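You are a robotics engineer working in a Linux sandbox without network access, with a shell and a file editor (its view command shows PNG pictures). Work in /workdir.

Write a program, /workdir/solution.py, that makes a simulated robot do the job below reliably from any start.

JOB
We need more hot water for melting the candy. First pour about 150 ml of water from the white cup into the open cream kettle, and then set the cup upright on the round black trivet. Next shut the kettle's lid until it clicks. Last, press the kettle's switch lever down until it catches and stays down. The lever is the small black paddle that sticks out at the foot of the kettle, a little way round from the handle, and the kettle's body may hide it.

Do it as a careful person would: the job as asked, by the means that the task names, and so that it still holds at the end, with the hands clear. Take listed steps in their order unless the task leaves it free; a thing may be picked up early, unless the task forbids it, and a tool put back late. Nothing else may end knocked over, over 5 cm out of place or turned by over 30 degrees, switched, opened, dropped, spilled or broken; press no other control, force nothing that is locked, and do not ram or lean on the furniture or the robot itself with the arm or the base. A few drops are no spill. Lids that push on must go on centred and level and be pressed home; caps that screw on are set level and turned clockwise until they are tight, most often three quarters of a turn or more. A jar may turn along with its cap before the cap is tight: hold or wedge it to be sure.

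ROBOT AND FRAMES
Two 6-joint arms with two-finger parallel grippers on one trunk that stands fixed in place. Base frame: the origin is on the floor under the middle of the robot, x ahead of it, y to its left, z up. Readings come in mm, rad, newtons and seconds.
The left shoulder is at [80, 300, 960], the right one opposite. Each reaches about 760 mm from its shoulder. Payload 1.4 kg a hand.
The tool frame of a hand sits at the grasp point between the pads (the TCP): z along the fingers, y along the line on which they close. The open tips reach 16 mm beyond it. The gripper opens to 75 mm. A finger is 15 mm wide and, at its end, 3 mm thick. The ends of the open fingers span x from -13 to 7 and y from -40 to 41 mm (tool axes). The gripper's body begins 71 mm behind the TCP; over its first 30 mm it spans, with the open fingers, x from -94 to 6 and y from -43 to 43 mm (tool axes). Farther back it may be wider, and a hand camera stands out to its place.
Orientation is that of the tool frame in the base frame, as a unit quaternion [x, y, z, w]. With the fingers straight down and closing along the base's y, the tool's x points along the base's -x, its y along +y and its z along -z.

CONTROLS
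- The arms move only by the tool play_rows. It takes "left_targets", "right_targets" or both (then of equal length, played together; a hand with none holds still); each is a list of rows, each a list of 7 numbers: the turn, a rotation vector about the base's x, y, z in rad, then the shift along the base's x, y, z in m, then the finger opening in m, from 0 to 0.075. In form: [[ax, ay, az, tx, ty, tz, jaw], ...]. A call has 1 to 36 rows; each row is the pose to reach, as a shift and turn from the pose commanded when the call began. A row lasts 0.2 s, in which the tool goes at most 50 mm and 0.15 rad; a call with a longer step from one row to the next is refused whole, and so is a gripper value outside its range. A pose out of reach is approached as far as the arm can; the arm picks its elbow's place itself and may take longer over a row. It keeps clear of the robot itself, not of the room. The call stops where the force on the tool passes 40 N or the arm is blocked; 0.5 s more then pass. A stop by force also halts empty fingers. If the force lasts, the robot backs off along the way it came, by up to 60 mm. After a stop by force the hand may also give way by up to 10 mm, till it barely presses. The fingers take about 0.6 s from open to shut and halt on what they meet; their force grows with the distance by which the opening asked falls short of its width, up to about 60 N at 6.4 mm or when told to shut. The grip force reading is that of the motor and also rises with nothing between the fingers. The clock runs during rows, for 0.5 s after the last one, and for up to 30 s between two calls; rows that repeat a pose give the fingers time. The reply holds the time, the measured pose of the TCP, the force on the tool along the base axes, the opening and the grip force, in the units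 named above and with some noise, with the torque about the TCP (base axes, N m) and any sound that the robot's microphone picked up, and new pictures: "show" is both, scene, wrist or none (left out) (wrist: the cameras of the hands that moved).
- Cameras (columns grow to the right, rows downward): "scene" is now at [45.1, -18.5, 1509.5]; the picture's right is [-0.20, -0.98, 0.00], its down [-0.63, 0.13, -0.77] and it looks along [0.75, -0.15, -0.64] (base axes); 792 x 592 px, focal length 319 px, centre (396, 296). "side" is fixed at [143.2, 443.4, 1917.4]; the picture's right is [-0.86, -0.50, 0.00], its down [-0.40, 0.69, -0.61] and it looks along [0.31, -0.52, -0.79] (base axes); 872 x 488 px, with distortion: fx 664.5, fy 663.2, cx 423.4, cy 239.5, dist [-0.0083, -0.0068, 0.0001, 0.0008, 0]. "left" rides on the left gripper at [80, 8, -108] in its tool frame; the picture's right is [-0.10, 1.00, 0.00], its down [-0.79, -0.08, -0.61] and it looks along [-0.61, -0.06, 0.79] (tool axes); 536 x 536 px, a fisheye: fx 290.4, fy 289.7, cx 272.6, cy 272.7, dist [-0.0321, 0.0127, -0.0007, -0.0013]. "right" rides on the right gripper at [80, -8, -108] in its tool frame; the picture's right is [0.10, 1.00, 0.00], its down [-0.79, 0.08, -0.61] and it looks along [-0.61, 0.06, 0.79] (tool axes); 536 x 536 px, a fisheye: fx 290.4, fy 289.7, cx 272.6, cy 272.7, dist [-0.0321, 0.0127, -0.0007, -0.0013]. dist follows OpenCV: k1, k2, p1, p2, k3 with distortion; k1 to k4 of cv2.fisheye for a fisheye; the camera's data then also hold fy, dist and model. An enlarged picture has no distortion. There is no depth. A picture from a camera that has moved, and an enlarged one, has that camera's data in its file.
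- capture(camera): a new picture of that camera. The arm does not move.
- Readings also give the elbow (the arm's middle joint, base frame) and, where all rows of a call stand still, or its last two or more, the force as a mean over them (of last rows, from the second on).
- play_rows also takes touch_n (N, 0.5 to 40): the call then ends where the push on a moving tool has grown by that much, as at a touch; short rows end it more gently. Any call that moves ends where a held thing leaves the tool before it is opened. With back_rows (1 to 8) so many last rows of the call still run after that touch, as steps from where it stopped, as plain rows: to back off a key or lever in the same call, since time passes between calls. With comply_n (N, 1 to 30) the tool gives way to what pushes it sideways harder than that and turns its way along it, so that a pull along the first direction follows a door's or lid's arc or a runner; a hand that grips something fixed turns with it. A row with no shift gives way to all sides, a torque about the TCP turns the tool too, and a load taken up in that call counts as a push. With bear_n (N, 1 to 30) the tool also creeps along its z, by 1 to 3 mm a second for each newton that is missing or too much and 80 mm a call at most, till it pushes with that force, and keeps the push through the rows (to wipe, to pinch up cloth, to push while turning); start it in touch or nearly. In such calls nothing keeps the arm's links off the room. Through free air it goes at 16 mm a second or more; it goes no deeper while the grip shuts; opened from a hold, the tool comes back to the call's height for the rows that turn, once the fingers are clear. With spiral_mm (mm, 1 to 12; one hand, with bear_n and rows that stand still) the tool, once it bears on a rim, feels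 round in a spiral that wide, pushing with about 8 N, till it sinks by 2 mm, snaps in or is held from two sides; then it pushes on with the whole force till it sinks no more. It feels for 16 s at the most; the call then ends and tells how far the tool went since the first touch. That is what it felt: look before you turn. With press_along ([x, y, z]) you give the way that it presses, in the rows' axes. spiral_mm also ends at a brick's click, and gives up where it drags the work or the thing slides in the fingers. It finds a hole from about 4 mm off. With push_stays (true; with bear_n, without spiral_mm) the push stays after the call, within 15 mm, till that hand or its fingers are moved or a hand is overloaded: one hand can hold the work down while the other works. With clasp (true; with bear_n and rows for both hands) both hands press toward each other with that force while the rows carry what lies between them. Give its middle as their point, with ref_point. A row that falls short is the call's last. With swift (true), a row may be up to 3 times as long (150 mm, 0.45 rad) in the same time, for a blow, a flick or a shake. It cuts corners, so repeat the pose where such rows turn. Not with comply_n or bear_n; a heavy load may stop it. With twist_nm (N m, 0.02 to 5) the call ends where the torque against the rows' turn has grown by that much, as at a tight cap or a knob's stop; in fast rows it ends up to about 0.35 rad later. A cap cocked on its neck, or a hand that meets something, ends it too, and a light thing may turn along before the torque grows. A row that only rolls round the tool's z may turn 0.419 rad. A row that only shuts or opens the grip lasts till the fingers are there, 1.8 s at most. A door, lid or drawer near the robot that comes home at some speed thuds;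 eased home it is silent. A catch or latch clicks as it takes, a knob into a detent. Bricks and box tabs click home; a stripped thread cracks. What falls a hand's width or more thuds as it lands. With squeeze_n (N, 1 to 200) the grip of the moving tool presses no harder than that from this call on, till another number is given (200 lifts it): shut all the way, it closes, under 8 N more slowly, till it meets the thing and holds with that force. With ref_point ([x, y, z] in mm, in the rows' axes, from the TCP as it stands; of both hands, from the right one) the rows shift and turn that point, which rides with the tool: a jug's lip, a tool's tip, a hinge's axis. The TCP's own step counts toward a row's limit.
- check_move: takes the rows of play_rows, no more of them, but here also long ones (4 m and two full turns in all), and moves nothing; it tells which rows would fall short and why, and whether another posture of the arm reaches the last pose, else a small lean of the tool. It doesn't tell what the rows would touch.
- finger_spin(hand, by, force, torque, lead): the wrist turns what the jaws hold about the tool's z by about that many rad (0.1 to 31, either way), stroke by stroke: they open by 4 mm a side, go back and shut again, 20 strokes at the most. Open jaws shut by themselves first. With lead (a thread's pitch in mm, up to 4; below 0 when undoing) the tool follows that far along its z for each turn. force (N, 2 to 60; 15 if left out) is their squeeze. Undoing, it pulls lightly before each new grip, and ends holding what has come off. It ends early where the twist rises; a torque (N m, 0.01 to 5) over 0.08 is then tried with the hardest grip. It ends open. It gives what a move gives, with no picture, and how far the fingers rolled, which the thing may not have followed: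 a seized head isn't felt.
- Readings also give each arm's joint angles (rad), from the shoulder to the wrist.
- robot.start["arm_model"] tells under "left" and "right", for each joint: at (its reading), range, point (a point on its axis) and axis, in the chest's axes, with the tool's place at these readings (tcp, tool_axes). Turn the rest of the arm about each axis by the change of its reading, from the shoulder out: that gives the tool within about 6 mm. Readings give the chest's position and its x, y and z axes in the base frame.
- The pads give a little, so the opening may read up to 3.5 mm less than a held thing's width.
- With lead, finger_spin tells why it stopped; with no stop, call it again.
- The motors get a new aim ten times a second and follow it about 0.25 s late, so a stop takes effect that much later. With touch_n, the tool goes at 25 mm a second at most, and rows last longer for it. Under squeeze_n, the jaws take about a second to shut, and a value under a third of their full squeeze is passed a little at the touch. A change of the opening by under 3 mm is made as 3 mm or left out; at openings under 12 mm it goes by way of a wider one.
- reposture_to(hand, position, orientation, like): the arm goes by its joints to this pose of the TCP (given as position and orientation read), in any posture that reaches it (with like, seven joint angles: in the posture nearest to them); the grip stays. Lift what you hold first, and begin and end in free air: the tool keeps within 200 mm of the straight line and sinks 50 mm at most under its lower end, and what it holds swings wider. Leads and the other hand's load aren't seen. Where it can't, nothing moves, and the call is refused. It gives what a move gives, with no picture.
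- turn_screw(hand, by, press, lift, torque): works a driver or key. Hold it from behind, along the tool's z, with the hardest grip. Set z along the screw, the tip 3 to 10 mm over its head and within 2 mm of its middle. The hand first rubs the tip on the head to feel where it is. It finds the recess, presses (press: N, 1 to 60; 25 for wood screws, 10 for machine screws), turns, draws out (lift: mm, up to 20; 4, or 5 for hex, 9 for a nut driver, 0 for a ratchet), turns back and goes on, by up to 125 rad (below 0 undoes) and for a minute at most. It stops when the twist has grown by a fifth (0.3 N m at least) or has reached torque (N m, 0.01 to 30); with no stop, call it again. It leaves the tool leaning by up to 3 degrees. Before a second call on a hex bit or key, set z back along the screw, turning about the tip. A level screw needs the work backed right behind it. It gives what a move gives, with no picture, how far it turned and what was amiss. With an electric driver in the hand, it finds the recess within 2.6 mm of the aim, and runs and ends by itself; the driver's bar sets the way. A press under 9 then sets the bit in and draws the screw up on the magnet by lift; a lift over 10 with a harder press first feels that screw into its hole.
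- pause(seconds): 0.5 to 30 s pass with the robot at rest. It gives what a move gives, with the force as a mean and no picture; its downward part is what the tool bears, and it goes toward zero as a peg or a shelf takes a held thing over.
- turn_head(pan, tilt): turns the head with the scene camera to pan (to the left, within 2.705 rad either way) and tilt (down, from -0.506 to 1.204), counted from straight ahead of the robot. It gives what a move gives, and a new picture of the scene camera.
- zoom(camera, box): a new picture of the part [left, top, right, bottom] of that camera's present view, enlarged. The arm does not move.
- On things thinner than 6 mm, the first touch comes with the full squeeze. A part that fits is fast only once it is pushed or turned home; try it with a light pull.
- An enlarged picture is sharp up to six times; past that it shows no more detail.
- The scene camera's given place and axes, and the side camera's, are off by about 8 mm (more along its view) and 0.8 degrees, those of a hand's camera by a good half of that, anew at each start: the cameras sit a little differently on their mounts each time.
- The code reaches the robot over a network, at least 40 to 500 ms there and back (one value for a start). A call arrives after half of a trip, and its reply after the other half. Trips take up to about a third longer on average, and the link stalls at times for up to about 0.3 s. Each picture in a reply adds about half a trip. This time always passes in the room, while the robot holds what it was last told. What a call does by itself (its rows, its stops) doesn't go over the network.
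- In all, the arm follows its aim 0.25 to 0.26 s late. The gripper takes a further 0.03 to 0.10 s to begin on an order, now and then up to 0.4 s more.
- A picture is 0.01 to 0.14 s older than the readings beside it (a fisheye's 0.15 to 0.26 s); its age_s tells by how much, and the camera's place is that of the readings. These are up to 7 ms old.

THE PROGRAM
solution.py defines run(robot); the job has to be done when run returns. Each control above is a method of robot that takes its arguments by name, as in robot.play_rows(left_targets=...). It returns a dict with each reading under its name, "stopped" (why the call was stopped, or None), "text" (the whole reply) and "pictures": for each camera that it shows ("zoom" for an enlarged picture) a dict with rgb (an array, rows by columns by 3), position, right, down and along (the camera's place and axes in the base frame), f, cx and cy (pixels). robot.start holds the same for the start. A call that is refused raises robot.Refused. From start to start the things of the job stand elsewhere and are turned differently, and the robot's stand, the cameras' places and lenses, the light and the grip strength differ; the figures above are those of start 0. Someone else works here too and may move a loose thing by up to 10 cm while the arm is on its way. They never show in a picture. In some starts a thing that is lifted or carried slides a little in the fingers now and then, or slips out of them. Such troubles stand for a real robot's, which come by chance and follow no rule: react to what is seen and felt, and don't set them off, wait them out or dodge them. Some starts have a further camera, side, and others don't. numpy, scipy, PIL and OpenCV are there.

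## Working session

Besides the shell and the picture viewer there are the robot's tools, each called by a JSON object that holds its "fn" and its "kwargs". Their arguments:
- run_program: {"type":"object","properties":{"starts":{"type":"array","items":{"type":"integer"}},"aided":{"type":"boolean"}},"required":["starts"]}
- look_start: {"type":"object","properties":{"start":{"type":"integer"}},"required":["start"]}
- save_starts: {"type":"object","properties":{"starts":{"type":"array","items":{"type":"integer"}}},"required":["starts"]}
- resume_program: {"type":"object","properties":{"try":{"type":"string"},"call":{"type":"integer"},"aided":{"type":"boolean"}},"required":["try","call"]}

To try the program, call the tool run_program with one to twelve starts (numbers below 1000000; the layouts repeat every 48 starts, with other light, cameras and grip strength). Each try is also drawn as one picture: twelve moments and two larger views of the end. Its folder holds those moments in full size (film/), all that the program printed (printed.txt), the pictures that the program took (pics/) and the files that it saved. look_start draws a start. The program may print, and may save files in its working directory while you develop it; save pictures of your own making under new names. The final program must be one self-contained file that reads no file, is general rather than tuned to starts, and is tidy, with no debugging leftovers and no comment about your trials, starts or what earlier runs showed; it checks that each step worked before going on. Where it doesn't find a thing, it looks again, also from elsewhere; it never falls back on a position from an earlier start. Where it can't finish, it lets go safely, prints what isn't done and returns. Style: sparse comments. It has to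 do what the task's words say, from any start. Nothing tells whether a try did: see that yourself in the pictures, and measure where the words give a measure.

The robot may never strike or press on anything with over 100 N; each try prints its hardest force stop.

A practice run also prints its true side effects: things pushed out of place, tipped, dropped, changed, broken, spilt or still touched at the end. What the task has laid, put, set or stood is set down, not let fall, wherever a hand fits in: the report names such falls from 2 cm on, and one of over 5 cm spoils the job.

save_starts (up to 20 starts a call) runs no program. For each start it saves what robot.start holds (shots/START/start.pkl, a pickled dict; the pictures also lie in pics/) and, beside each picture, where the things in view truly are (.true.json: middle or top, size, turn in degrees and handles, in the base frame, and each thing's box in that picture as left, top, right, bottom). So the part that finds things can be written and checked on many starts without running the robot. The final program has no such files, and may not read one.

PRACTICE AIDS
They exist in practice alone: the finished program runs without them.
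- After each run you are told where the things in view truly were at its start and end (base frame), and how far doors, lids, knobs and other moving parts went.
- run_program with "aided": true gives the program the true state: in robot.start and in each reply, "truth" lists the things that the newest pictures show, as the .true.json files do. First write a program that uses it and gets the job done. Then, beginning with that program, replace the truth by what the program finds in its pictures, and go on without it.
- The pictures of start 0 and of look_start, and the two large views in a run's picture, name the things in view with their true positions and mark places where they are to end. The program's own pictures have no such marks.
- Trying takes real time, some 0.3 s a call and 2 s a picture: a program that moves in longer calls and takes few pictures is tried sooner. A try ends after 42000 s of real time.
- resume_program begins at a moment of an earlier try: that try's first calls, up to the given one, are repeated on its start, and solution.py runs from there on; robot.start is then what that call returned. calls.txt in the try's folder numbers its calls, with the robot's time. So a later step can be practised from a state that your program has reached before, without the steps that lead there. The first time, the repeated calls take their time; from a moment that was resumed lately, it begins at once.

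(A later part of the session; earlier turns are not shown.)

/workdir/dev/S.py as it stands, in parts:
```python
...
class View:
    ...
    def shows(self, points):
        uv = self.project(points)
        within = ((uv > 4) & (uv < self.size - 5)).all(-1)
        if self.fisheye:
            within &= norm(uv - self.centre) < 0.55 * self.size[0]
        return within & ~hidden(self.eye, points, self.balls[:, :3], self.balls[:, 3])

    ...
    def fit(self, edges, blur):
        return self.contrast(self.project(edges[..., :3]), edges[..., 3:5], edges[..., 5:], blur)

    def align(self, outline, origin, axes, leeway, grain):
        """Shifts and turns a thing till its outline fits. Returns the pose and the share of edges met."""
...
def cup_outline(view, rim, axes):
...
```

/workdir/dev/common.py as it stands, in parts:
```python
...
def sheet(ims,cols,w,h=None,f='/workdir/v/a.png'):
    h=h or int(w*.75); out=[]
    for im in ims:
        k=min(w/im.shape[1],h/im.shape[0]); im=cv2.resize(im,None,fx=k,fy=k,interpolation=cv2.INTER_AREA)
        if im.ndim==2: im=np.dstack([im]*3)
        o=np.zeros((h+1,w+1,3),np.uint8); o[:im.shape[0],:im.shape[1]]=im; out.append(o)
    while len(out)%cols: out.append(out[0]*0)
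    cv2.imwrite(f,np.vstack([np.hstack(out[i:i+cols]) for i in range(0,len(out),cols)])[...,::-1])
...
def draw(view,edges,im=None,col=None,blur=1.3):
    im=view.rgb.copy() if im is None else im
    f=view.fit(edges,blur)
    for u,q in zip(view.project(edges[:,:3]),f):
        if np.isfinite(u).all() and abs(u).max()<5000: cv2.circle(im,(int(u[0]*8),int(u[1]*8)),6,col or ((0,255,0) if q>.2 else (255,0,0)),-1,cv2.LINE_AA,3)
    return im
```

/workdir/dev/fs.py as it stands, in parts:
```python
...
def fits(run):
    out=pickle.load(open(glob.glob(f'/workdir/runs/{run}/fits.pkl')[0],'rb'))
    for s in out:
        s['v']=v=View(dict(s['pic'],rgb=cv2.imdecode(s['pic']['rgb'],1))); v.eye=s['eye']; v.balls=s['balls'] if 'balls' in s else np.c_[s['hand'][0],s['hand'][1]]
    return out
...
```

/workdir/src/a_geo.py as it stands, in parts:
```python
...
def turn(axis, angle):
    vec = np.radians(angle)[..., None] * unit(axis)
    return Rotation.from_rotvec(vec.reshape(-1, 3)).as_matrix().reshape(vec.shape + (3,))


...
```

```bash
cd /workdir; cat src/g_job.py src/z_debug.py; cat dev/fs.py dev/lg.sh dev/ed.py
```

```text
# ---------------------------------------------------------------- the job

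WANTED = 150.0  # ml
REST = np.array([-0.75, -0.3, 1.75, 1.15, np.pi / 2, 0])
FAIR_FIT, GOOD_FIT = 0.6, 0.75
SHALLOW_GRIP = 4.5  # the deeper the fingers sit on the cup's curved wall, the wider they stand
WELL_PLACED = 45


class Job:
    def __init__(self, robot):
        self.rig, self.scene = Rig(robot), Scene()
        self.carrier = self.hold = self.cup_home = None
        self.water = self.full = None  # ml in the cup now, and before the pouring
        self.tried = []  # hands with their holds or pressing fingers, so that a new attempt may differ

    # ---- finding things

    def search(self, name, arcs, last, check):
        found = None if last is None else check(last)
        if found is not None:
            return found
        for view in self.rig.looks():
            for foot in likely_places(view, arcs, COUNTER):
                found = check(foot)
                if found is not None:
                    return found
        raise Trouble(f"the {name} is not to be seen")

    def close_up(self, point, reach):
        """An enlarged view of something that the cup may hide in part."""
        view = self.rig.close_up(point, reach)
        if self.carrier or self.scene.cup is not None:
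            pose = self.hold.cup_pose(*self.carrier.pose) if self.carrier else (self.scene.cup, np.eye(3))
            view.screen(placed(*pose, CUP_BALLS[:, :3]), CUP_BALLS[:, 3])
        return view

    def find_kettle(self):
        known = self.scene.kettle

        def check(foot):
            view, axes, fit = self.close_up(foot + 150 * UP, 200), np.zeros((3, 3)), 0
            for _ in range(2):
                guess = max((Kettle(foot, turned, lid) for turned in turn(UP, np.arange(0.0, 360, 12))
                             for lid in (LID_OPEN, LID_AJAR)), key=lambda kettle: likeness(view, kettle))
                if guess.axes[0] @ axes[0] < 0.96:
                    foot, axes, fit = view.align(kettle_outline(guess.lid), foot, guess.axes, [25] * 3 + [0, 0, 10], 1.2)
            if fit > FAIR_FIT:
                return Kettle(foot, axes, lid_angle(view, Kettle(foot, axes, known.lid if known else LID_OPEN)))

        kettle = self.search("kettle", KETTLE_ARCS, known and known.foot, check)
        if not known:
            # The kettle stands on the counter, which tells how far the camera is off along its view.
            self.rig.shifts["scene"] = (kettle.foot[2] - COUNTER) * (0.7 * heading(bearing(kettle.foot)) - UP)
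            kettle = Kettle(kettle.foot + self.rig.shifts["scene"], kettle.axes, kettle.lid)
        elif norm(kettle.at(PADDLE) - known.at(PADDLE)) < 15:
            kettle = Kettle(known.foot, known.axes, kettle.lid)
        self.scene.kettle = kettle
        return kettle

    def find_trivet(self):
        def check(foot):
            view = self.close_up(foot, 130)
            foot, _, fit = view.align(arc_outline(TRIVET_ARCS, 80), foot, np.eye(3), [20, 20, 14, 0, 0, 0], 1.5)
            return foot + TRIVET_TOP * UP if fit > FAIR_FIT else None

        last = self.scene.trivet
        self.scene.trivet = self.search("trivet", TRIVET_ARCS, None if last is None else last - TRIVET_TOP * UP, check)
        return self.scene.trivet

    def find_cup(self):
        def check(foot):
            view = self.rig.close_up(foot + 55 * UP, 85)
            rim, axes, fit = view.align(cup_outline, foot + CUP_HEIGHT * UP, np.eye(3), [25, 25, 22, 0, 0, 0], 0.5)
            if fit > GOOD_FIT:
                self.water = water_in(view, rim, axes) or min(self.water or 0, 90)
                return rim

        last = self.scene.cup
        self.scene.cup = self.search("cup", CUP_ARCS, None if last is None else last - CUP_HEIGHT * UP, check)
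        return self.scene.cup

    def kettle_from(self, arm, kettle):
        """The kettle where this arm's own readings have it."""
        view = self.rig.wrist_view(arm)
        foot, axes, fit = view.align(kettle_outline(kettle.lid), kettle.foot, kettle.axes, [32, 32, 32, 7, 7, 7], 1.2)
        if fit < FAIR_FIT:
            raise Trouble("the kettle is not where it was seen")
        return Kettle(foot, axes, kettle.lid)

    def cup_close_up(self):
        rim, axes = self.hold.cup_pose(*self.carrier.pose)
        return self.rig.close_up(rim - 35 * axes[:, 2], 100)

    def see_held_cup(self, view):
        """Corrects the hold by a view, if the cup shows in it."""
        tool = self.carrier.pose
        rim, axes, fit = view.align(cup_outline, *self.hold.cup_pose(*tool), [30, 30, 30, 13, 13, 13], 0.5)
        if fit > GOOD_FIT:
            self.hold = self.hold.as_seen(tool, rim, axes)
        return fit > GOOD_FIT

    # ---- moving

    def move(self, arm, path, **how):
        done = arm.follow(path, **how)
        if arm is self.carrier and (arm.opening < 1.5 or "left the" in (self.rig.state["stopped"] or "")):
            rim = self.hold.cup_pose(*arm.pose)[0]
            self.carrier, self.scene.cup = None, np.r_[rim[:2], COUNTER + CUP_HEIGHT]
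            raise Trouble("the cup has slipped out")
        if not done:
            raise Trouble(self.rig.state["stopped"] or f"the {arm.hand} arm fell short")

    def travel(self, arm, goal, jaw=None):
        if arm is self.carrier:
            self.move(arm, self.scene.route(arm.hand, arm.q, goal, arm.opening, self.hold), speed=100, spin=16, rest=2)
        else:
            self.move(arm, self.scene.route(arm.hand, arm.q, goal, max(jaw or 0, arm.opening)), jaw=jaw, rest=1)
        arm.settle()

    def rise(self, arm, height):
        position, axes = arm.pose
        self.move(arm, [joints_for(arm.hand, position + height * UP, axes)[0]], force=0 * UP, speed=60)

    def withdraw(self):
        """Puts a held cup back, and takes both hands out of the way."""
        if self.carrier:
            self.set_cup_down(lambda: self.cup_home)
        for arm in self.rig.arms.values():
            if arm.trail:
                trail, arm.trail = arm.trail, []
                self.move(arm, trail[::-1], force=0 * UP, speed=60)
            if arm.force.any():
                arm.grip(max(arm.opening, 40))
                self.rise(arm, 40)
            position = arm.pose[0]
            if not self.scene.kettle and position[2] < COUNTER + 40:
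                self.move(arm, [joints_for(arm.hand, position + [-35, 0, 115], tool_axes(0.0, 70.0))[0]])
            if abs(arm.q - REST).max() > 0.1:
                self.travel(arm, REST)

    def creep(self, arm, goal):
        """Moves in short steps, and stops where something holds the hand back."""
        start = arm.q
        steps = int(norm(tool_pose(arm.hand, goal)[0] - arm.pose[0]) / 18) + 1
        for q in np.linspace(start, goal, steps + 1)[1:]:
            if not arm.follow([q], speed=45) or norm(tool_pose(arm.hand, q)[0] - arm.pose[0]) > 13:
                return False
        return True

    def line_up(self, spot, plans):
        """Brings the best placed hand over spot(kettle), guided by its own camera. Returns arm, plan and way out."""
        plan = min(plans, key=lambda p: p.cost + 40 * self.tried.count((p.hand, p.finger)))
        self.tried.append((plan.hand, plan.finger))
        arm, kettle, way = self.rig.arms[plan.hand], self.scene.kettle, plan.way_out(self.scene)
        arm.force_at = plan.tip
        self.travel(arm, plan.joints(plan.heights[0]) + way, plan.jaw)
        for share in (0.45, 0):
            kettle = self.kettle_from(arm, kettle)
            plan.aim_at(Scene(kettle), spot(kettle), [5, 5, 0])
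            arm.trail.append(arm.q)
            if not self.creep(arm, plan.joints(plan.heights[0]) + share * way):
                raise Trouble("the hand brushed the kettle")
        arm.trail.append(arm.q)
        plan.spot = spot(self.kettle_from(arm, kettle))
        return arm, plan

    def press(self, arm, forces, lean=0.0):
        """Bears down harder and harder till something clicks, and eases off again."""
        q, start, clicks = arm.q, arm.pose[0], self.rig.clicks
        ahead = heading(bearing(start - shoulder(arm.hand)))
        for force in forces:
            moved = arm.follow([q], force=force * UP - lean * excess(force - 8) * ahead, lead=3)
            if not moved or self.rig.clicks > clicks or norm(arm.pose[0] - start) > 30:
                break
        arm.follow([q], force=UP, lead=5)

    # ---- the cup

    @property
    def to_keep(self):
        return excess((self.full or self.water) - WANTED)

    def plan_pour(self, hand, hold, earlier=None):
        first, last = spilling_tilt(self.water), spilling_tilt(self.to_keep)
        return Pour(self.scene, hand, hold, first, last, self.rig.eye, earlier and earlier.shape)

    def choose_hold(self, pouring):
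        """The hand, hold and pour that cost least. Steep fingers grip deeper, flat ones reach farther."""
        options = []
        for hand in SIDE:
            for slant in (35.0, 30.0, 25.0):
                hold = Hold(slant)
                taking, leaving = (plan_stand(self.scene, hand, hold, rim)[0]
                                   for rim in (self.scene.cup, self.scene.trivet + CUP_HEIGHT * UP))
                cost = excess(taking - 20) + 2.5 * (35 - slant) + 50 * self.tried.count((hand, slant))
                cost += min(leaving, 35) if pouring else leaving
                if all(cost + 20 * pouring < option[0] for option in options):
                    plan = self.plan_pour(hand, hold.drooped()) if pouring else None
                    options.append((cost + (plan.cost if plan else 0), hand, hold, plan))
        cost, hand, hold, plan = min(options, key=lambda option: option[0])
        if cost > 200:
            raise Trouble("neither arm reaches far enough with the cup")
        return self.rig.arms[hand], hold, plan

    def pick_cup(self, arm, hold):
        rim = self.scene.cup
        axes = plan_stand(self.scene, arm.hand, hold, rim)[1]

        def above(height):
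            return hold.joints(arm.hand, rim + height * axes[:, 2], axes)[0]

        self.travel(arm, above(85), jaw=50)
        for height, doubt in ((58, 50), (40, 12)):
            self.move(arm, [above(height)], speed=60, rest=1)
            seen, axes, fit = self.rig.wrist_view(arm).align(cup_outline, rim, axes, [32, 32, 32, 6, 6, 0], 0.6)
            if fit < GOOD_FIT or norm(seen - rim) > doubt:
                raise Trouble("the cup is not where it was seen")
            rim = seen
        self.move(arm, [above(30), above(10)], speed=40)
        too_high = np.clip(hold.cup_pose(*arm.pose)[0][2] - rim[2] - 10, -4, 4)
        self.move(arm, [above(-2 - too_high)], speed=25)
        arm.grip(0, 6)
        if not SHALLOW_GRIP < arm.opening < 14:
            arm.grip(50)
            self.rise(arm, 60)
            raise Trouble("the fingers missed the cup's wall")
        self.carrier, self.hold, self.cup_home, self.scene.cup = arm, hold, self.scene.cup, None
        arm.force_at = hold.origin - 55 * hold.axes[:, 2]
        self.move(arm, [above(35)], force=cup_weight(self.water), lead=4, speed=50)
        if not self.see_held_cup(self.rig.wrist_view(arm)):
            raise Trouble("the cup does not show in the hand")

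    def set_cup_down(self, place, rim=None):
        """Stands the cup with its rim at place(), which is asked again once the cup is over it."""
        arm, rim = self.carrier, place() if rim is None else rim

        def above(height):
            return self.hold.joints(arm.hand, rim + height * UP, axes)[0]

        for _ in range(3):
            axes = plan_stand(self.scene, arm.hand, self.hold, rim)[1]
            self.travel(arm, above(45))
            aimed, rim = rim, place()
            if norm(rim - aimed) < 20:
                break
        self.see_held_cup(self.cup_close_up())
        self.move(arm, [above(32), above(20)], speed=50, spin=15, rest=1)
        self.see_held_cup(self.cup_close_up())
        for height in range(0, -35, -5):
            arm.follow([above(height)], speed=25)
            if self.hold.cup_pose(*arm.pose)[0][2] - rim[2] > height + 6:
                break
        self.carrier, self.scene.cup = None, rim
        arm.follow([above(height + 4)], force=0 * UP, lead=4)
        arm.grip(14)
        arm.grip(40, 3)
        self.rise(arm, 55)

    def measure_water(self, plan, tilts):
        """Shows the held cup to the head camera, at each of these tilts till water is seen in it."""
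        arm = self.carrier
        for tilt in tilts:
            near = plan.joints(plan.knots[:1])[0]
            self.travel(arm, plan_showing(self.scene, arm.hand, self.hold, tilt, self.rig.eye, near))
            view = self.cup_close_up()
            if not self.see_held_cup(view):
                raise Trouble("the cup does not show in the hand")
            water = water_in(view, *self.hold.cup_pose(*arm.pose))
            if water:
                return water
        return 0.0

    # ---- the steps

    def pour(self):
        self.withdraw()
        self.find_kettle(), self.find_trivet(), self.find_cup()
        arm, hold, plan = self.choose_hold(pouring=True)
        self.pick_cup(arm, hold)
        showing = [min(plan.knots[0], 32)]
        self.water = self.measure_water(plan, showing)
        lag = 1.5  # the last of the water needs some more tilt
        for _ in range(6):
            if self.full and self.water < self.to_keep + 10:
                print(f"Poured about {self.full - self.water:.0f} ml.")
                return
            if (self.full or self.water) < 0.85 * WANTED:
                raise Trouble("too little water shows in the cup")
            if self.find_kettle().lid < LID_OPEN:
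                raise Trouble("the kettle is not open")
            plan, opening = self.plan_pour(arm.hand, self.hold, plan), arm.opening
            if plan.cost > 100:
                self.tried.append((arm.hand, hold.slant))
                raise Trouble("the cup does not reach over the kettle in this hold")
            if opening < SHALLOW_GRIP:
                raise Trouble("the cup has slid in the fingers")
            tilt, before = spilling_tilt(self.to_keep) + lag, self.water
            path = plan.joints(np.linspace(plan.knots[0], tilt, 12))
            self.travel(arm, path[0])
            steady = bool(opening - arm.opening < 1.2)
            if steady:
                self.full = self.full or before
                self.move(arm, path, speed=60, spin=16, force=cup_weight(self.to_keep), rest=8)
                self.move(arm, path[-2::-1], speed=60, spin=18)
            self.water = self.measure_water(plan, showing + [tilt - 22] * steady)
            if steady:
                lag = min(tilt - spilling_tilt(self.water) - 1, lag + 5) if before - self.water > 4 else lag + 2
        raise Trouble("the water does not run as it should")

    def stand_cup(self):
        def trivet(looking=True):
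            return (self.find_trivet() if looking else self.scene.trivet) + CUP_HEIGHT * UP

        if not self.carrier or plan_stand(self.scene, self.carrier.hand, self.hold, trivet(False))[0] > 40:
            self.withdraw()
            if norm((self.find_cup() - trivet())[:2]) < WELL_PLACED:
                return
            self.pick_cup(*self.choose_hold(pouring=False)[:2])
        self.set_cup_down(trivet, trivet(False))
        self.withdraw()
        if norm((self.find_cup() - trivet())[:2]) > WELL_PLACED:
            raise Trouble("the cup is off the middle of the trivet")

    def shut_lid(self):
        def knob(kettle):
            return kettle.on_lid(KNOB, LID_AJAR)

        clicks = self.rig.clicks
        if self.find_kettle().lid > LID_AJAR:
            _, hand, path = min((plan_sweep(self.scene, hand) for hand in SIDE), key=lambda plan: plan[0])
            self.travel(self.rig.arms[hand], path[0], jaw=0)
            self.move(self.rig.arms[hand], path, speed=50)
            self.scene.kettle.lid = LID_AJAR
            self.withdraw()
            if self.find_kettle().lid > LID_AJAR:
                raise Trouble("the lid did not come down")
        if self.rig.clicks == clicks:
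            arm, plan = self.line_up(knob, [Press(self.scene, hand, knob(self.scene.kettle), 60.0, 0, [24, -5], 1)
                                            for hand in SIDE])
            self.move(arm, [plan.joints(16), plan.joints(-2)], speed=35)
            self.move(arm, [plan.joints(-2)], force=2.5 * UP, lead=3)
            arm.grip(0, 5)
            if arm.opening > 8:
                self.press(arm, (8, *range(12, 33, 2)), lean=0.25)
            arm.grip(plan.jaw)
            self.withdraw()
        if self.rig.clicks == clicks:
            raise Trouble("the lid did not click")

    def switch_on(self):
        def paddle(kettle):
            return kettle.at(PADDLE)

        self.find_kettle().lid = 0.0
        arm, plan = self.line_up(paddle, [Press(self.scene, hand, paddle(self.scene.kettle), 75.0, finger,
                                                [30, 14, 0], 115) for hand in SIDE for finger in (-1, 1)])
        clicks = self.rig.clicks
        if self.creep(arm, plan.joints(20)) and self.creep(arm, plan.joints(5)):
            self.press(arm, (3, 6, *range(10, 31, 4)))
        arm.follow([plan.joints(30)], force=0 * UP, speed=40, rest=1)
        lit = glows(self.rig.wrist_view(arm), plan.spot)
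        self.withdraw()
        if not lit and self.rig.clicks == clicks:
            raise Trouble("the lever did not catch")

    def attempt(self, step):
        for setbacks in range(5):
            try:
                if setbacks:
                    self.withdraw()
                step()
                return True
            except (Trouble, self.rig.robot.Refused) as trouble:
                print(f"Setback: {trouble}")
        return False


def run(robot):
    job = Job(robot)
    steps = [(job.pour, "pouring the water"), (job.stand_cup, "standing the cup on the trivet"),
             (job.shut_lid, "shutting the lid"), (job.switch_on, "switching the kettle on")]
    while steps and job.attempt(steps[0][0]):
        steps.pop(0)
    undone = [name for _, name in steps] + ([] if job.attempt(job.withdraw) else ["taking the hands clear"])
    print("Not done: " + ", ".join(undone) + "." if undone else "Done.")


import pickle, sys
np.set_printoptions(precision=0, suppress=True, linewidth=200)
MOVES=[]; LOG=[]; SHOTS=[]; BRIEF=[]; JOB=[]
def log(*a): LOG.append('%3d %s'%(getattr(JOB[0].rig,'n',0),' '.join(str(x) for x in a)))
def _wrap(cls,name,after):
    f=getattr(cls,name)
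    def g(self,*a,**k):
        r=f(self,*a,**k); after(self,r,*a,**k); return r
    setattr(cls,name,g)
_wrap(Job,'__init__',lambda s,r,*a,**k:JOB.append(s))
def _call(s,r,name,**k):
    s.n=getattr(s,'n',0)+1
    ex=[l for l in r['text'].split('\n') if 'heard' in l or 'out of reach' in l]
    if r.get('stopped') or ex: log('!!',r.get('stopped'),*ex)
    if r.get('stopped'): BRIEF.append('STOP@%d'%s.n)
_wrap(Rig,'call',_call)
def _align(v,r,outline,o,A,*a):
    fr=sys._getframe(2); who=fr.f_code.co_qualname.split('.')[1]
    log('align',who,'%.2f'%r[2],r[0],'d',r[0]-o,'tilt %.1f>%.1f'%(tilt_of(A),tilt_of(r[1])),'yaw %.0f'%bearing(r[1][:,0]),'open',[a.opening for a in JOB[0].rig.arms.values()])
    if who!='wrist_view':
        SHOTS.append(dict(who=who,n=JOB[0].rig.n,pic=dict(v.picture,rgb=cv2.imencode('.png',v.rgb)[1]),eye=v.eye.copy(),balls=v.balls,guess=(o,A),got=r,edges=outline(v,*r[:2]),args=a,pose={h:x.pose for h,x in JOB[0].rig.arms.items()}))
        if r[2]<(.8 if 'cup' in who else .68): BRIEF.append('low:%s=%.2f'%(who,r[2]))
_wrap(View,'align',_align)
def _seen(s,r,*a,**k):
    log('water',r); BRIEF.append('o%.1f'%s.carrier.opening+('/%dml'%r if r is not None else ''))
_wrap(Job,'measure_water',_seen); _wrap(Job,'pick_cup',_seen)
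_wrap(Press,'aim_at',lambda s,r,*a,**k:log('press plan',s.hand,'%.0f'%s.cost,s.angles))
_wrap(Job,'choose_hold',lambda s,r,*a,**k:BRIEF.append('%s%d %dml'%(r[0].hand[0],r[1].slant,s.water)))
_wrap(Job,'plan_pour',lambda s,r,*a,**k:log('pour plan',a[0],a[1].slant,'%.0f'%r.cost,r.shape))
def _follow(s,r,path,**k):
    who=sys._getframe(2).f_code.co_name
    if who=='move': who=sys._getframe(3).f_code.co_name
    log('  follow',s.hand,who,s.pose[0],'err',s.pose[0]-tool_pose(s.hand,np.array(path[-1]))[0],'F',s.force,np.array(s.rig.state[s.hand+'_ft_force']),'o',s.opening)
    MOVES.append((s.hand,who,s.aim,s.q,s.drag,s.give(s.q,s.force),r))
    e=norm(s.pose[0]-tool_pose(s.hand,np.array(path[-1]))[0])
    if e>13 and who!='press': BRIEF.append('err%d@%d'%(e,s.rig.n))
    if who=='press' and 'click' in s.rig.state['text']: BRIEF.append('%s:click%dN'%(s.hand[0],s.force[2]))
    if 'truth' in s.rig.robot.start and (who=='pour' or (who=='travel' and sys._getframe(4).f_code.co_name=='pour')): _truth(who)
def _truth(who):
    j=JOB[0]; a=j.carrier; T={t['name']:t for t in j.rig.robot.capture(camera='scene')['truth']}; w=j.rig.robot.capture(camera=a.hand); j.rig.n+=2
    T.update({t['name']:t for t in w['truth']}); rim,A=j.hold.cup_pose(*a.pose); k=j.scene.kettle; p=w['pictures'][a.hand]
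    e=(np.array(T['white cup']['centre'])-T['kettle']['centre']-[11,-30,-114])-(rim-47.5*A[:,2]-k.foot)
    log('TRUTH',who,e,'tilt %.1f true'%tilt_of(A),T['white cup'].get('tilt'),'gap %d'%k.gap(placed(rim,A,CUP_SHELL)).min())
    TRUTHS.append(dict(who=who,T=T,pic=dict(p,rgb=cv2.imencode('.png',p['rgb'])[1]),cup=(rim,A),kettle=(k.foot,k.axes),pose=a.pose,hand=a.hand,shift=j.rig.shifts[a.hand],opening=a.opening))
    pickle.dump(TRUTHS,open('truths.pkl','wb'))
TRUTHS=[]
_wrap(Job,'measure_water',lambda s,r,*a,**k:'truth' in s.rig.robot.start and _truth('show'))
_wrap(Arm,'follow',_follow)
_glows=glows
def glows(*a):
    r=_glows(*a); BRIEF.append('lit' if r else 'UNLIT'); return r
_run=run
def run(robot):
    try: _run(robot)
    finally:
        print(*BRIEF,'t%d'%JOB[0].rig.state['clock']); open('log.txt','w').write('\n'.join(LOG)+'\n'); pickle.dump(MOVES,open('moves.pkl','wb')); pickle.dump(SHOTS,open('fits.pkl','wb'))
# fs.py cols width run[:n,n|who] ...
import sys; from common import *; from S import *
def fits(run):
    out=pickle.load(open(glob.glob(f'/workdir/runs/{run}/fits.pkl')[0],'rb'))
    for s in out:
        s['v']=v=View(dict(s['pic'],rgb=cv2.imdecode(s['pic']['rgb'],1))); v.eye=s['eye']; v.balls=s['balls'] if 'balls' in s else np.c_[s['hand'][0],s['hand'][1]]
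    return out
if __name__=='__main__':
    ims=[]
    for a in sys.argv[3:]:
        run,_,sel=a.partition(':')
        for s in fits(run):
            if not sel or str(s['n']) in sel.split(',') or s['who'] in sel.split(','):
                e=s['edges']; e=e[s['v'].shows(e[:,:3])]; im=draw(s['v'],e) if len(e) else s['v'].rgb.copy(); cv2.putText(im,'%s %d %.2f'%(run[9:],s['n'],s['got'][2]),(6,30),0,1,(255,255,0),2); ims.append(im)
    sheet(ims,int(sys.argv[1]),int(sys.argv[2]))
# lg.sh run from to
grep -v -e wrist_view -e water /workdir/runs/$1/log.txt | awk -v a=$2 -v b=$3 '$1>=a && $1<=b' | sed 's/open.*//; s/  */ /g; s/\([0-9]\)\.\([] ]\)/\1\2/g; s/\[ /[/g; s/follow //; s/align //'
def sub(f,a,b,n=1):
    p='/workdir/src/'+f+'.py'; s=open(p).read()
    assert s.count(a)==n,(f,a,s.count(a))
    open(p,'w').write(s.replace(a,b))
```

```bash
cd /workdir/dev; cat common.py t4.py t5.py; sh lg.sh 029_start11 0 200 | grep -v travel | head -90; cat ../runs/029_start11/printed.txt
```

```text
import pickle, json, glob, os, numpy as np
def load(n):
    s=pickle.load(open(f'/workdir/shots/{n}/start.pkl','rb'))
    T={}
    for f in sorted(glob.glob(f'/workdir/shots/{n}/pics/*.true.json')):
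        cam=os.path.basename(f).split('_')[1].split('.')[0]
        for t in json.load(open(f))['things']:
            d=T.setdefault(t['name'],dict(t,boxes={}))
            if 'box' in t: d['boxes'][cam]=t['box']
    return s,T
def starts():
    return sorted(int(x) for x in os.listdir('/workdir/shots'))
import cv2
def pic(f):
    c=json.load(open(f.replace('.png','.json')))
    c={k:(np.array(v) if isinstance(v,list) else v) for k,v in c.items()}
    c['rgb']=cv2.imread(f)[...,::-1].copy(); return c
def shots(run):
    out={}
    for tag,p,T,pose,hold in pickle.load(open(f'/workdir/runs/{run}/shots.pkl','rb')):
        out[tag]=(dict(p,rgb=cv2.imdecode(p['rgb'],1)),T,pose,hold)
    return out
RUNS=['016_start0']+['018_start%d'%n for n in(1,8,13,16,27,29)]
def sheet(ims,cols,w,h=None,f='/workdir/v/a.png'):
    h=h or int(w*.75); out=[]
    for im in ims:
        k=min(w/im.shape[1],h/im.shape[0]); im=cv2.resize(im,None,fx=k,fy=k,interpolation=cv2.INTER_AREA)
        if im.ndim==2: im=np.dstack([im]*3)
        o=np.zeros((h+1,w+1,3),np.uint8); o[:im.shape[0],:im.shape[1]]=im; out.append(o)
    while len(out)%cols: out.append(out[0]*0)
    cv2.imwrite(f,np.vstack([np.hstack(out[i:i+cols]) for i in range(0,len(out),cols)])[...,::-1])
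np.set_printoptions(precision=1,suppress=True,linewidth=170)
def draw(view,edges,im=None,col=None,blur=1.3):
    im=view.rgb.copy() if im is None else im
    f=view.fit(edges,blur)
    for u,q in zip(view.project(edges[:,:3]),f):
        if np.isfinite(u).all() and abs(u).max()<5000: cv2.circle(im,(int(u[0]*8),int(u[1]*8)),6,col or ((0,255,0) if q>.2 else (255,0,0)),-1,cv2.LINE_AA,3)
    return im
from fs import *
from multiprocessing import Pool
def job(run):
    rng=np.random.default_rng(1); out=[]; cnt={}
    for i,s in enumerate(fits(run)):
        who=s['who']+('W' if s['v'].fisheye else '')
        if 'cup' not in who: continue
        cnt[who]=cnt.get(who,0)+1
        if cnt[who]>3: continue
        r0=s['v'].align(cup_outline,*s['guess'],*s['args']); out.append((run,i,who,0,r0))
        for k in range(6 if 'pick' in who else 3):
            d=heading(rng.uniform(0,360))*rng.uniform(45,100)
            r=s['v'].align(cup_outline,r0[0]+d,s['guess'][1],*s['args']); out.append((run,i,who,norm(r[0]-r0[0]),r))
    return out
if __name__=='__main__':
    with Pool(2) as p: R=sum(p.map(job,('023_start13','020_start0','020_start1','023_start27','023_start10','023_start15','020_start8','019_start2')),[])
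    pickle.dump(R,open('false.pkl','wb'))
from fs import *
R=pickle.load(open('false.pkl','rb')); C={}; rows=[]
for run,i,who,err,r in R:
    if run not in C: C={run:fits(run)}
    s=C[run][i]; v=s['v']; e=cup_outline(v,*r[:2]); e=e[v.shows(e[:,:3])]
    if len(e)<40: continue
    blur=round(max(1.2,s['args'][1]*v.focal[0]/norm(e[:,:3].mean(0)-v.eye)),1); f=v.fit(e,blur); uv=v.project(e[:,:3])
    side=np.mean([v.contrast(uv+k*blur*e[:,3:5],e[:,3:5],e[:,5:],blur) for k in (-5,-3.5,3.5,5)],0)
    cross=np.mean([v.contrast(uv,k*e[:,[4,3]]*[1,-1],e[:,5:],blur) for k in (1,-1)],0)
    sm=ndimage.uniform_filter1d(f,12); h=e[:,5]==0
    rows.append((who,err,f.mean(),(f>.2).mean(),np.percentile(sm,20),(f-side).mean(),(f-cross).mean(),((f-cross)[h]>.15).mean(),np.percentile(ndimage.uniform_filter1d((f-cross)[h],12),20),len(e),run,s['n']))
for who in sorted({r[0] for r in rows}):
    T=np.array([r[2:10] for r in rows if r[0]==who and r[1]==0]); F=np.array([r[2:10] for r in rows if r[0]==who and r[1]>15])
    np.set_printoptions(precision=2); print(who,len(T),len(F)); print(' true lowest',np.sort(T,0)[:2]); print(' false highest',-np.sort(-F,0)[:3])
 1 left withdraw [273 302 1004] err [1 0 3] F [0 0 0] [2 0 0] o 75.0
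 3 right withdraw [271 -302 1002] err [-0 -0 3] F [0 0 0] [2 -0 1] o 75.0
 6 find_kettle 0.91 [608 -11 908] d [0 1 -2] tilt 0.0>0.0 yaw 108 
 8 find_trivet 0.82 [609 -291 918] d [-7 5 8] tilt 0.0>0.0 yaw 0 
 10 find_cup 0.89 [413 -87 1008] d [1 1 3] tilt 0.0>0.0 yaw -0 
 10 pour plan left 35.0 50 [140 -110 22 34 -59 9 -7 -21 -0 -18 98 82 52 40]
 10 pour plan left 30.0 52 [126 -114 17 42 -59 -56 -15 -23 -16 -16 54 89 64 54]
 10 pour plan left 25.0 46 [122 -110 20 42 -53 -43 -15 -19 -10 -19 66 84 58 52]
 10 pour plan right 35.0 24 [161 -88 8 29 -38 -36 5 -11 6 -12 103 81 57 36]
 12 right pick_cup [433 -121 1054] err [0 1 -4] F [0 0 0] [3 1 2] o 49.9
 13 pick_cup 0.83 [425 -66 1007] d [12 22 -1] tilt 0.0>3.5 yaw -65 
 14 right pick_cup [446 -98 1038] err [0 0 -2] F [0 0 0] [-3 -2 -4] o 49.9
 15 pick_cup 0.74 [423 -68 1007] d [-2 -3 0] tilt 3.5>2.6 yaw -65 
 17 find_kettle 0.90 [608 -11 909] d [1 0 -1] tilt 0.0>0.0 yaw 108 
 18 find_trivet 0.82 [608 -291 919] d [-1 0 1] tilt 0.0>0.0 yaw 0 
 19 find_cup 0.89 [413 -87 1008] d [-0 0 0] tilt 0.0>0.0 yaw -0 
 19 pour plan left 35.0 50 [140 -110 22 34 -59 9 -7 -21 -0 -18 98 82 52 40]
 19 pour plan left 30.0 52 [126 -114 17 42 -59 -56 -15 -23 -16 -16 54 89 64 54]
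 19 pour plan left 25.0 46 [122 -110 20 42 -53 -43 -15 -19 -10 -19 66 84 58 52]
 19 pour plan right 35.0 24 [161 -88 8 29 -38 -36 5 -11 6 -12 103 81 57 36]
 21 right pick_cup [433 -120 1056] err [0 1 -2] F [0 0 0] [2 2 1] o 49.9
 22 pick_cup 0.85 [422 -69 1010] d [9 18 2] tilt 0.0>1.8 yaw -65 
 23 right pick_cup [441 -102 1040] err [-1 -0 -3] F [0 0 0] [-3 -2 -2] o 49.9
 24 pick_cup 0.77 [421 -70 1010] d [-1 -1 -0] tilt 1.8>1.6 yaw -65 
 25 right pick_cup [441 -104 1011] err [0 0 -2] F [0 0 0] [1 0 2] o 49.9
 26 right pick_cup [440 -104 1000] err [-0 -0 -2] F [0 0 0] [1 -1 2] o 49.9
 28 right pick_cup [441 -103 1033] err [0 1 -5] F [0 0 -5] [0 -0 -7] o 7.8
 29 see_held_cup 0.99 [426 -66 1045] d [4 2 5] tilt 2.0>1.5 yaw -66 
 31 see_held_cup 0.99 [539 -78 1254] d [-3 -11 -9] tilt 32.6>31.8 yaw -63 
 32 find_kettle 0.92 [607 -11 910] d [-0 -0 0] tilt 0.0>0.0 yaw 108 
 32 pour plan right 35.0 29 [172 -78 6 28 -53 -33 7 -12 5 -12 105 83 52 32]
 34 right pour [639 -42 1219] err [2 1 -6] F [0 0 -3] [5 3 -3] o 7.0
 35 right pour [612 -90 1258] err [-0 1 2] F [0 0 -3] [-6 -3 -10] o 6.9
 37 see_held_cup 1.00 [543 -69 1260] d [5 2 -5] tilt 32.6>46.4 yaw -69 
 39 see_held_cup 0.91 [415 -91 1052] d [3 -4 -0] tilt 0.4>2.1 yaw -70 
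 40 right set_cup_down [431 -110 1024] err [-1 1 -1] F [0 0 -3] [1 -1 -0] o 5.0
 41 see_held_cup 0.95 [413 -87 1026] d [0 -1 -1] tilt 0.4>0.4 yaw -70 
 42 right set_cup_down [432 -110 1007] err [1 1 0] F [0 0 -3] [4 1 1] o 5.0
 43 right set_cup_down [432 -110 1007] err [1 1 6] F [0 0 -3] [4 2 1] o 5.0
 44 right set_cup_down [431 -110 1007] err [-0 1 10] F [0 0 -3] [0 -1 2] o 5.0
 45 right set_cup_down [431 -110 1006] err [-0 0 5] F [0 0 0] [-6 -2 -2] o 5.0
 48 right rise [431 -111 1058] err [-1 -0 -3] F [0 0 0] [-4 -3 -5] o 39.9
 50 find_cup 0.90 [414 -85 1008] d [1 3 -0] tilt 0.0>0.0 yaw -0 
 51 find_trivet 0.82 [609 -291 919] d [0 -0 -0] tilt 0.0>0.0 yaw -0 
 53 right pick_cup [434 -118 1054] err [0 0 -5] F [0 0 0] [3 2 1] o 49.9
 54 pick_cup 0.84 [424 -66 1009] d [10 19 1] tilt 0.0>2.7 yaw -65 
 55 right pick_cup [444 -99 1039] err [-0 -0 -3] F [0 0 0] [-2 -1 -2] o 49.9
 56 pick_cup 0.72 [422 -67 1010] d [-2 -2 1] tilt 2.7>1.6 yaw -65 
 58 find_cup 0.88 [414 -85 1008] d [-0 0 0] tilt 0.0>0.0 yaw -0 
 59 find_trivet 0.82 [608 -291 919] d [-0 0 0] tilt 0.0>0.0 yaw 0 
 61 right pick_cup [435 -119 1055] err [1 -0 -3] F [0 0 0] [2 1 2] o 49.9
 62 pick_cup 0.86 [424 -65 1009] d [9 19 2] tilt 0.0>2.0 yaw -65 
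 63 right pick_cup [444 -99 1039] err [-0 -0 -3] F [0 0 0] [-4 -4 -3] o 49.9
 64 pick_cup 0.73 [422 -67 1009] d [-1 -2 -0] tilt 2.0>1.9 yaw -65 
 66 find_cup 0.87 [414 -85 1007] d [0 -0 -0] tilt 0.0>0.0 yaw -0 
 67 find_trivet 0.82 [608 -291 919] d [-0 0 0] tilt 0.0>0.0 yaw 0 
 69 right pick_cup [434 -118 1056] err [0 0 -2] F [0 0 0] [3 1 2] o 49.9
 70 pick_cup 0.85 [423 -66 1010] d [8 19 3] tilt 0.0>1.6 yaw -65 
 71 right pick_cup [443 -99 1040] err [-0 1 -3] F [0 0 0] [-3 -3 -2] o 49.9
 72 pick_cup 0.73 [422 -67 1010] d [-1 -1 -1] tilt 1.6>1.5 yaw -65 
 74 find_cup 0.85 [414 -85 1008] d [-0 0 0] tilt 0.0>0.0 yaw -0 
 75 find_trivet 0.82 [609 -291 919] d [0 -0 -0] tilt 0.0>0.0 yaw -0 
 77 right pick_cup [434 -118 1055] err [0 1 -3] F [0 0 0] [4 2 2] o 49.9
 78 pick_cup 0.81 [422 -67 1010] d [8 18 2] tilt 0.0>1.6 yaw -65 
 79 right pick_cup [442 -100 1040] err [-0 0 -3] F [0 0 0] [-2 -2 -2] o 49.9
 80 pick_cup 0.73 [422 -67 1010] d [-0 -0 -0] tilt 1.6>1.4 yaw -65 
 82 find_cup 0.90 [414 -85 1007] d [0 -0 -0] tilt 0.0>0.0 yaw 0 
 83 find_trivet 0.82 [608 -291 919] d [-0 0 0] tilt 0.0>0.0 yaw 0 
 85 right pick_cup [434 -118 1054] err [0 0 -4] F [0 0 0] [3 1 2] o 49.9
 86 pick_cup 0.84 [424 -65 1009] d [9 19 2] tilt 0.0>2.4 yaw -65 
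 87 right pick_cup [445 -98 1041] err [1 0 -1] F [0 0 0] [-2 -1 -2] o 49.9
 88 pick_cup 0.74 [424 -66 1008] d [-0 -1 -1] tilt 2.4>2.6 yaw -65 
Setback: the cup is not where it was seen
Poured about 161 ml.
Setback: the cup is not where it was seen
Setback: the cup is not where it was seen
Setback: the cup is not where it was seen
Setback: the cup is not where it was seen
Setback: the cup is not where it was seen
Not done: standing the cup on the trivet, shutting the lid, switching the kettle on.
r35 194ml low:pick_cup=0.74 r35 194ml low:pick_cup=0.77 o7.8 o7.8/199ml o5.2/38ml r35 34ml low:pick_cup=0.72 r35 33ml low:pick_cup=0.73 r35 34ml low:pick_cup=0.73 r35 34ml low:pick_cup=0.73 r35 33ml low:pick_cup=0.74 t302
```

```bash
cd /workdir/dev; cat > t6.py <<'E'
from fs import *
F=fits('029_start11'); s=[s for s in F if s['n']==56][0]; v=s['v']
e=s['edges']; e=e[v.shows(e[:,:3])]
a=draw(v,e); t0=np.uint8(np.clip(v.tones[...,0]-0.5,0,0.7)/0.7*255); t1=np.uint8(np.clip(v.tones[...,1]*1500+128,0,255))
sheet([v.rgb,a,t0,t1],2,536,536)
E
python3 t6.py
```

```text
(no output)
```

View /workdir/v/a.png

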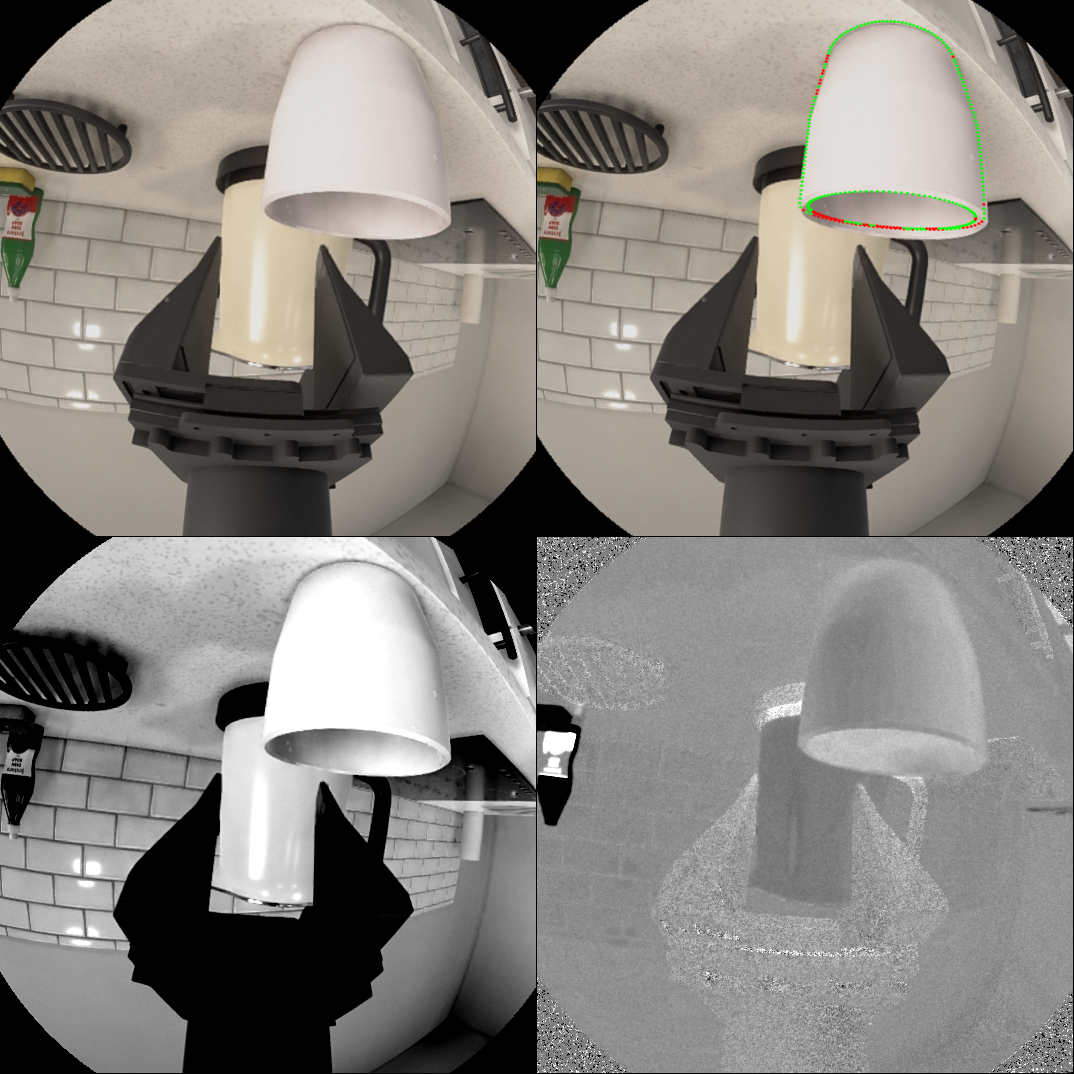

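```bash
cd /workdir/dev; cat > t6.py <<'E'
from fs import *
F=fits('029_start11'); s=[s for s in F if s['n']==56][0]; v=s['v']
o,A,_=s['got']; ims=[]
def sc(o,A):
    e=cup_outline(v,o,A); e=e[v.shows(e[:,:3])]; f=v.fit(e,1.4); return f.mean(),(f>.2).mean(),e
print('got',o,sc(o,A)[:2])
for t in (-8,-4,0,4,8):
    R=turn(v.axes[:,0],float(t))
    for lee in ([5,5,5,2,2,0],):
        r=v.align(cup_outline,o,R@A,lee,0.6); m,g,e=sc(*r[:2]); print(t,r[0],r[1][:,2]*57.3,'%.3f %.2f'%(m,g))
        im=draw(v,e); ims.append(cv2.resize(im[0:260,230:490],None,fx=2,fy=2))
sheet(ims+[cv2.resize(v.rgb[0:260,230:490],None,fx=2,fy=2)],3,420,420)
E
python3 t6.py
```

```text
got [ 422.   -67.4 1009.6] (np.float64(0.3790012289282214), np.float64(0.7551724137931034))
-8 [ 425.1  -66.2 1011.2] [-2.7 -1.2 57.2] 0.326 0.73
-4 [ 420.4  -68.7 1012.1] [-1.  -1.  57.3] 0.391 0.82
0 [ 422.1  -67.3 1009.5] [ 1.2  1.2 57.3] 0.379 0.76
4 [ 423.9  -64.8 1007.3] [ 2.9  2.3 57.2] 0.364 0.75
8 [ 426.   -65.5 1013.6] [ 7.1  4.4 56.7] 0.355 0.77
```

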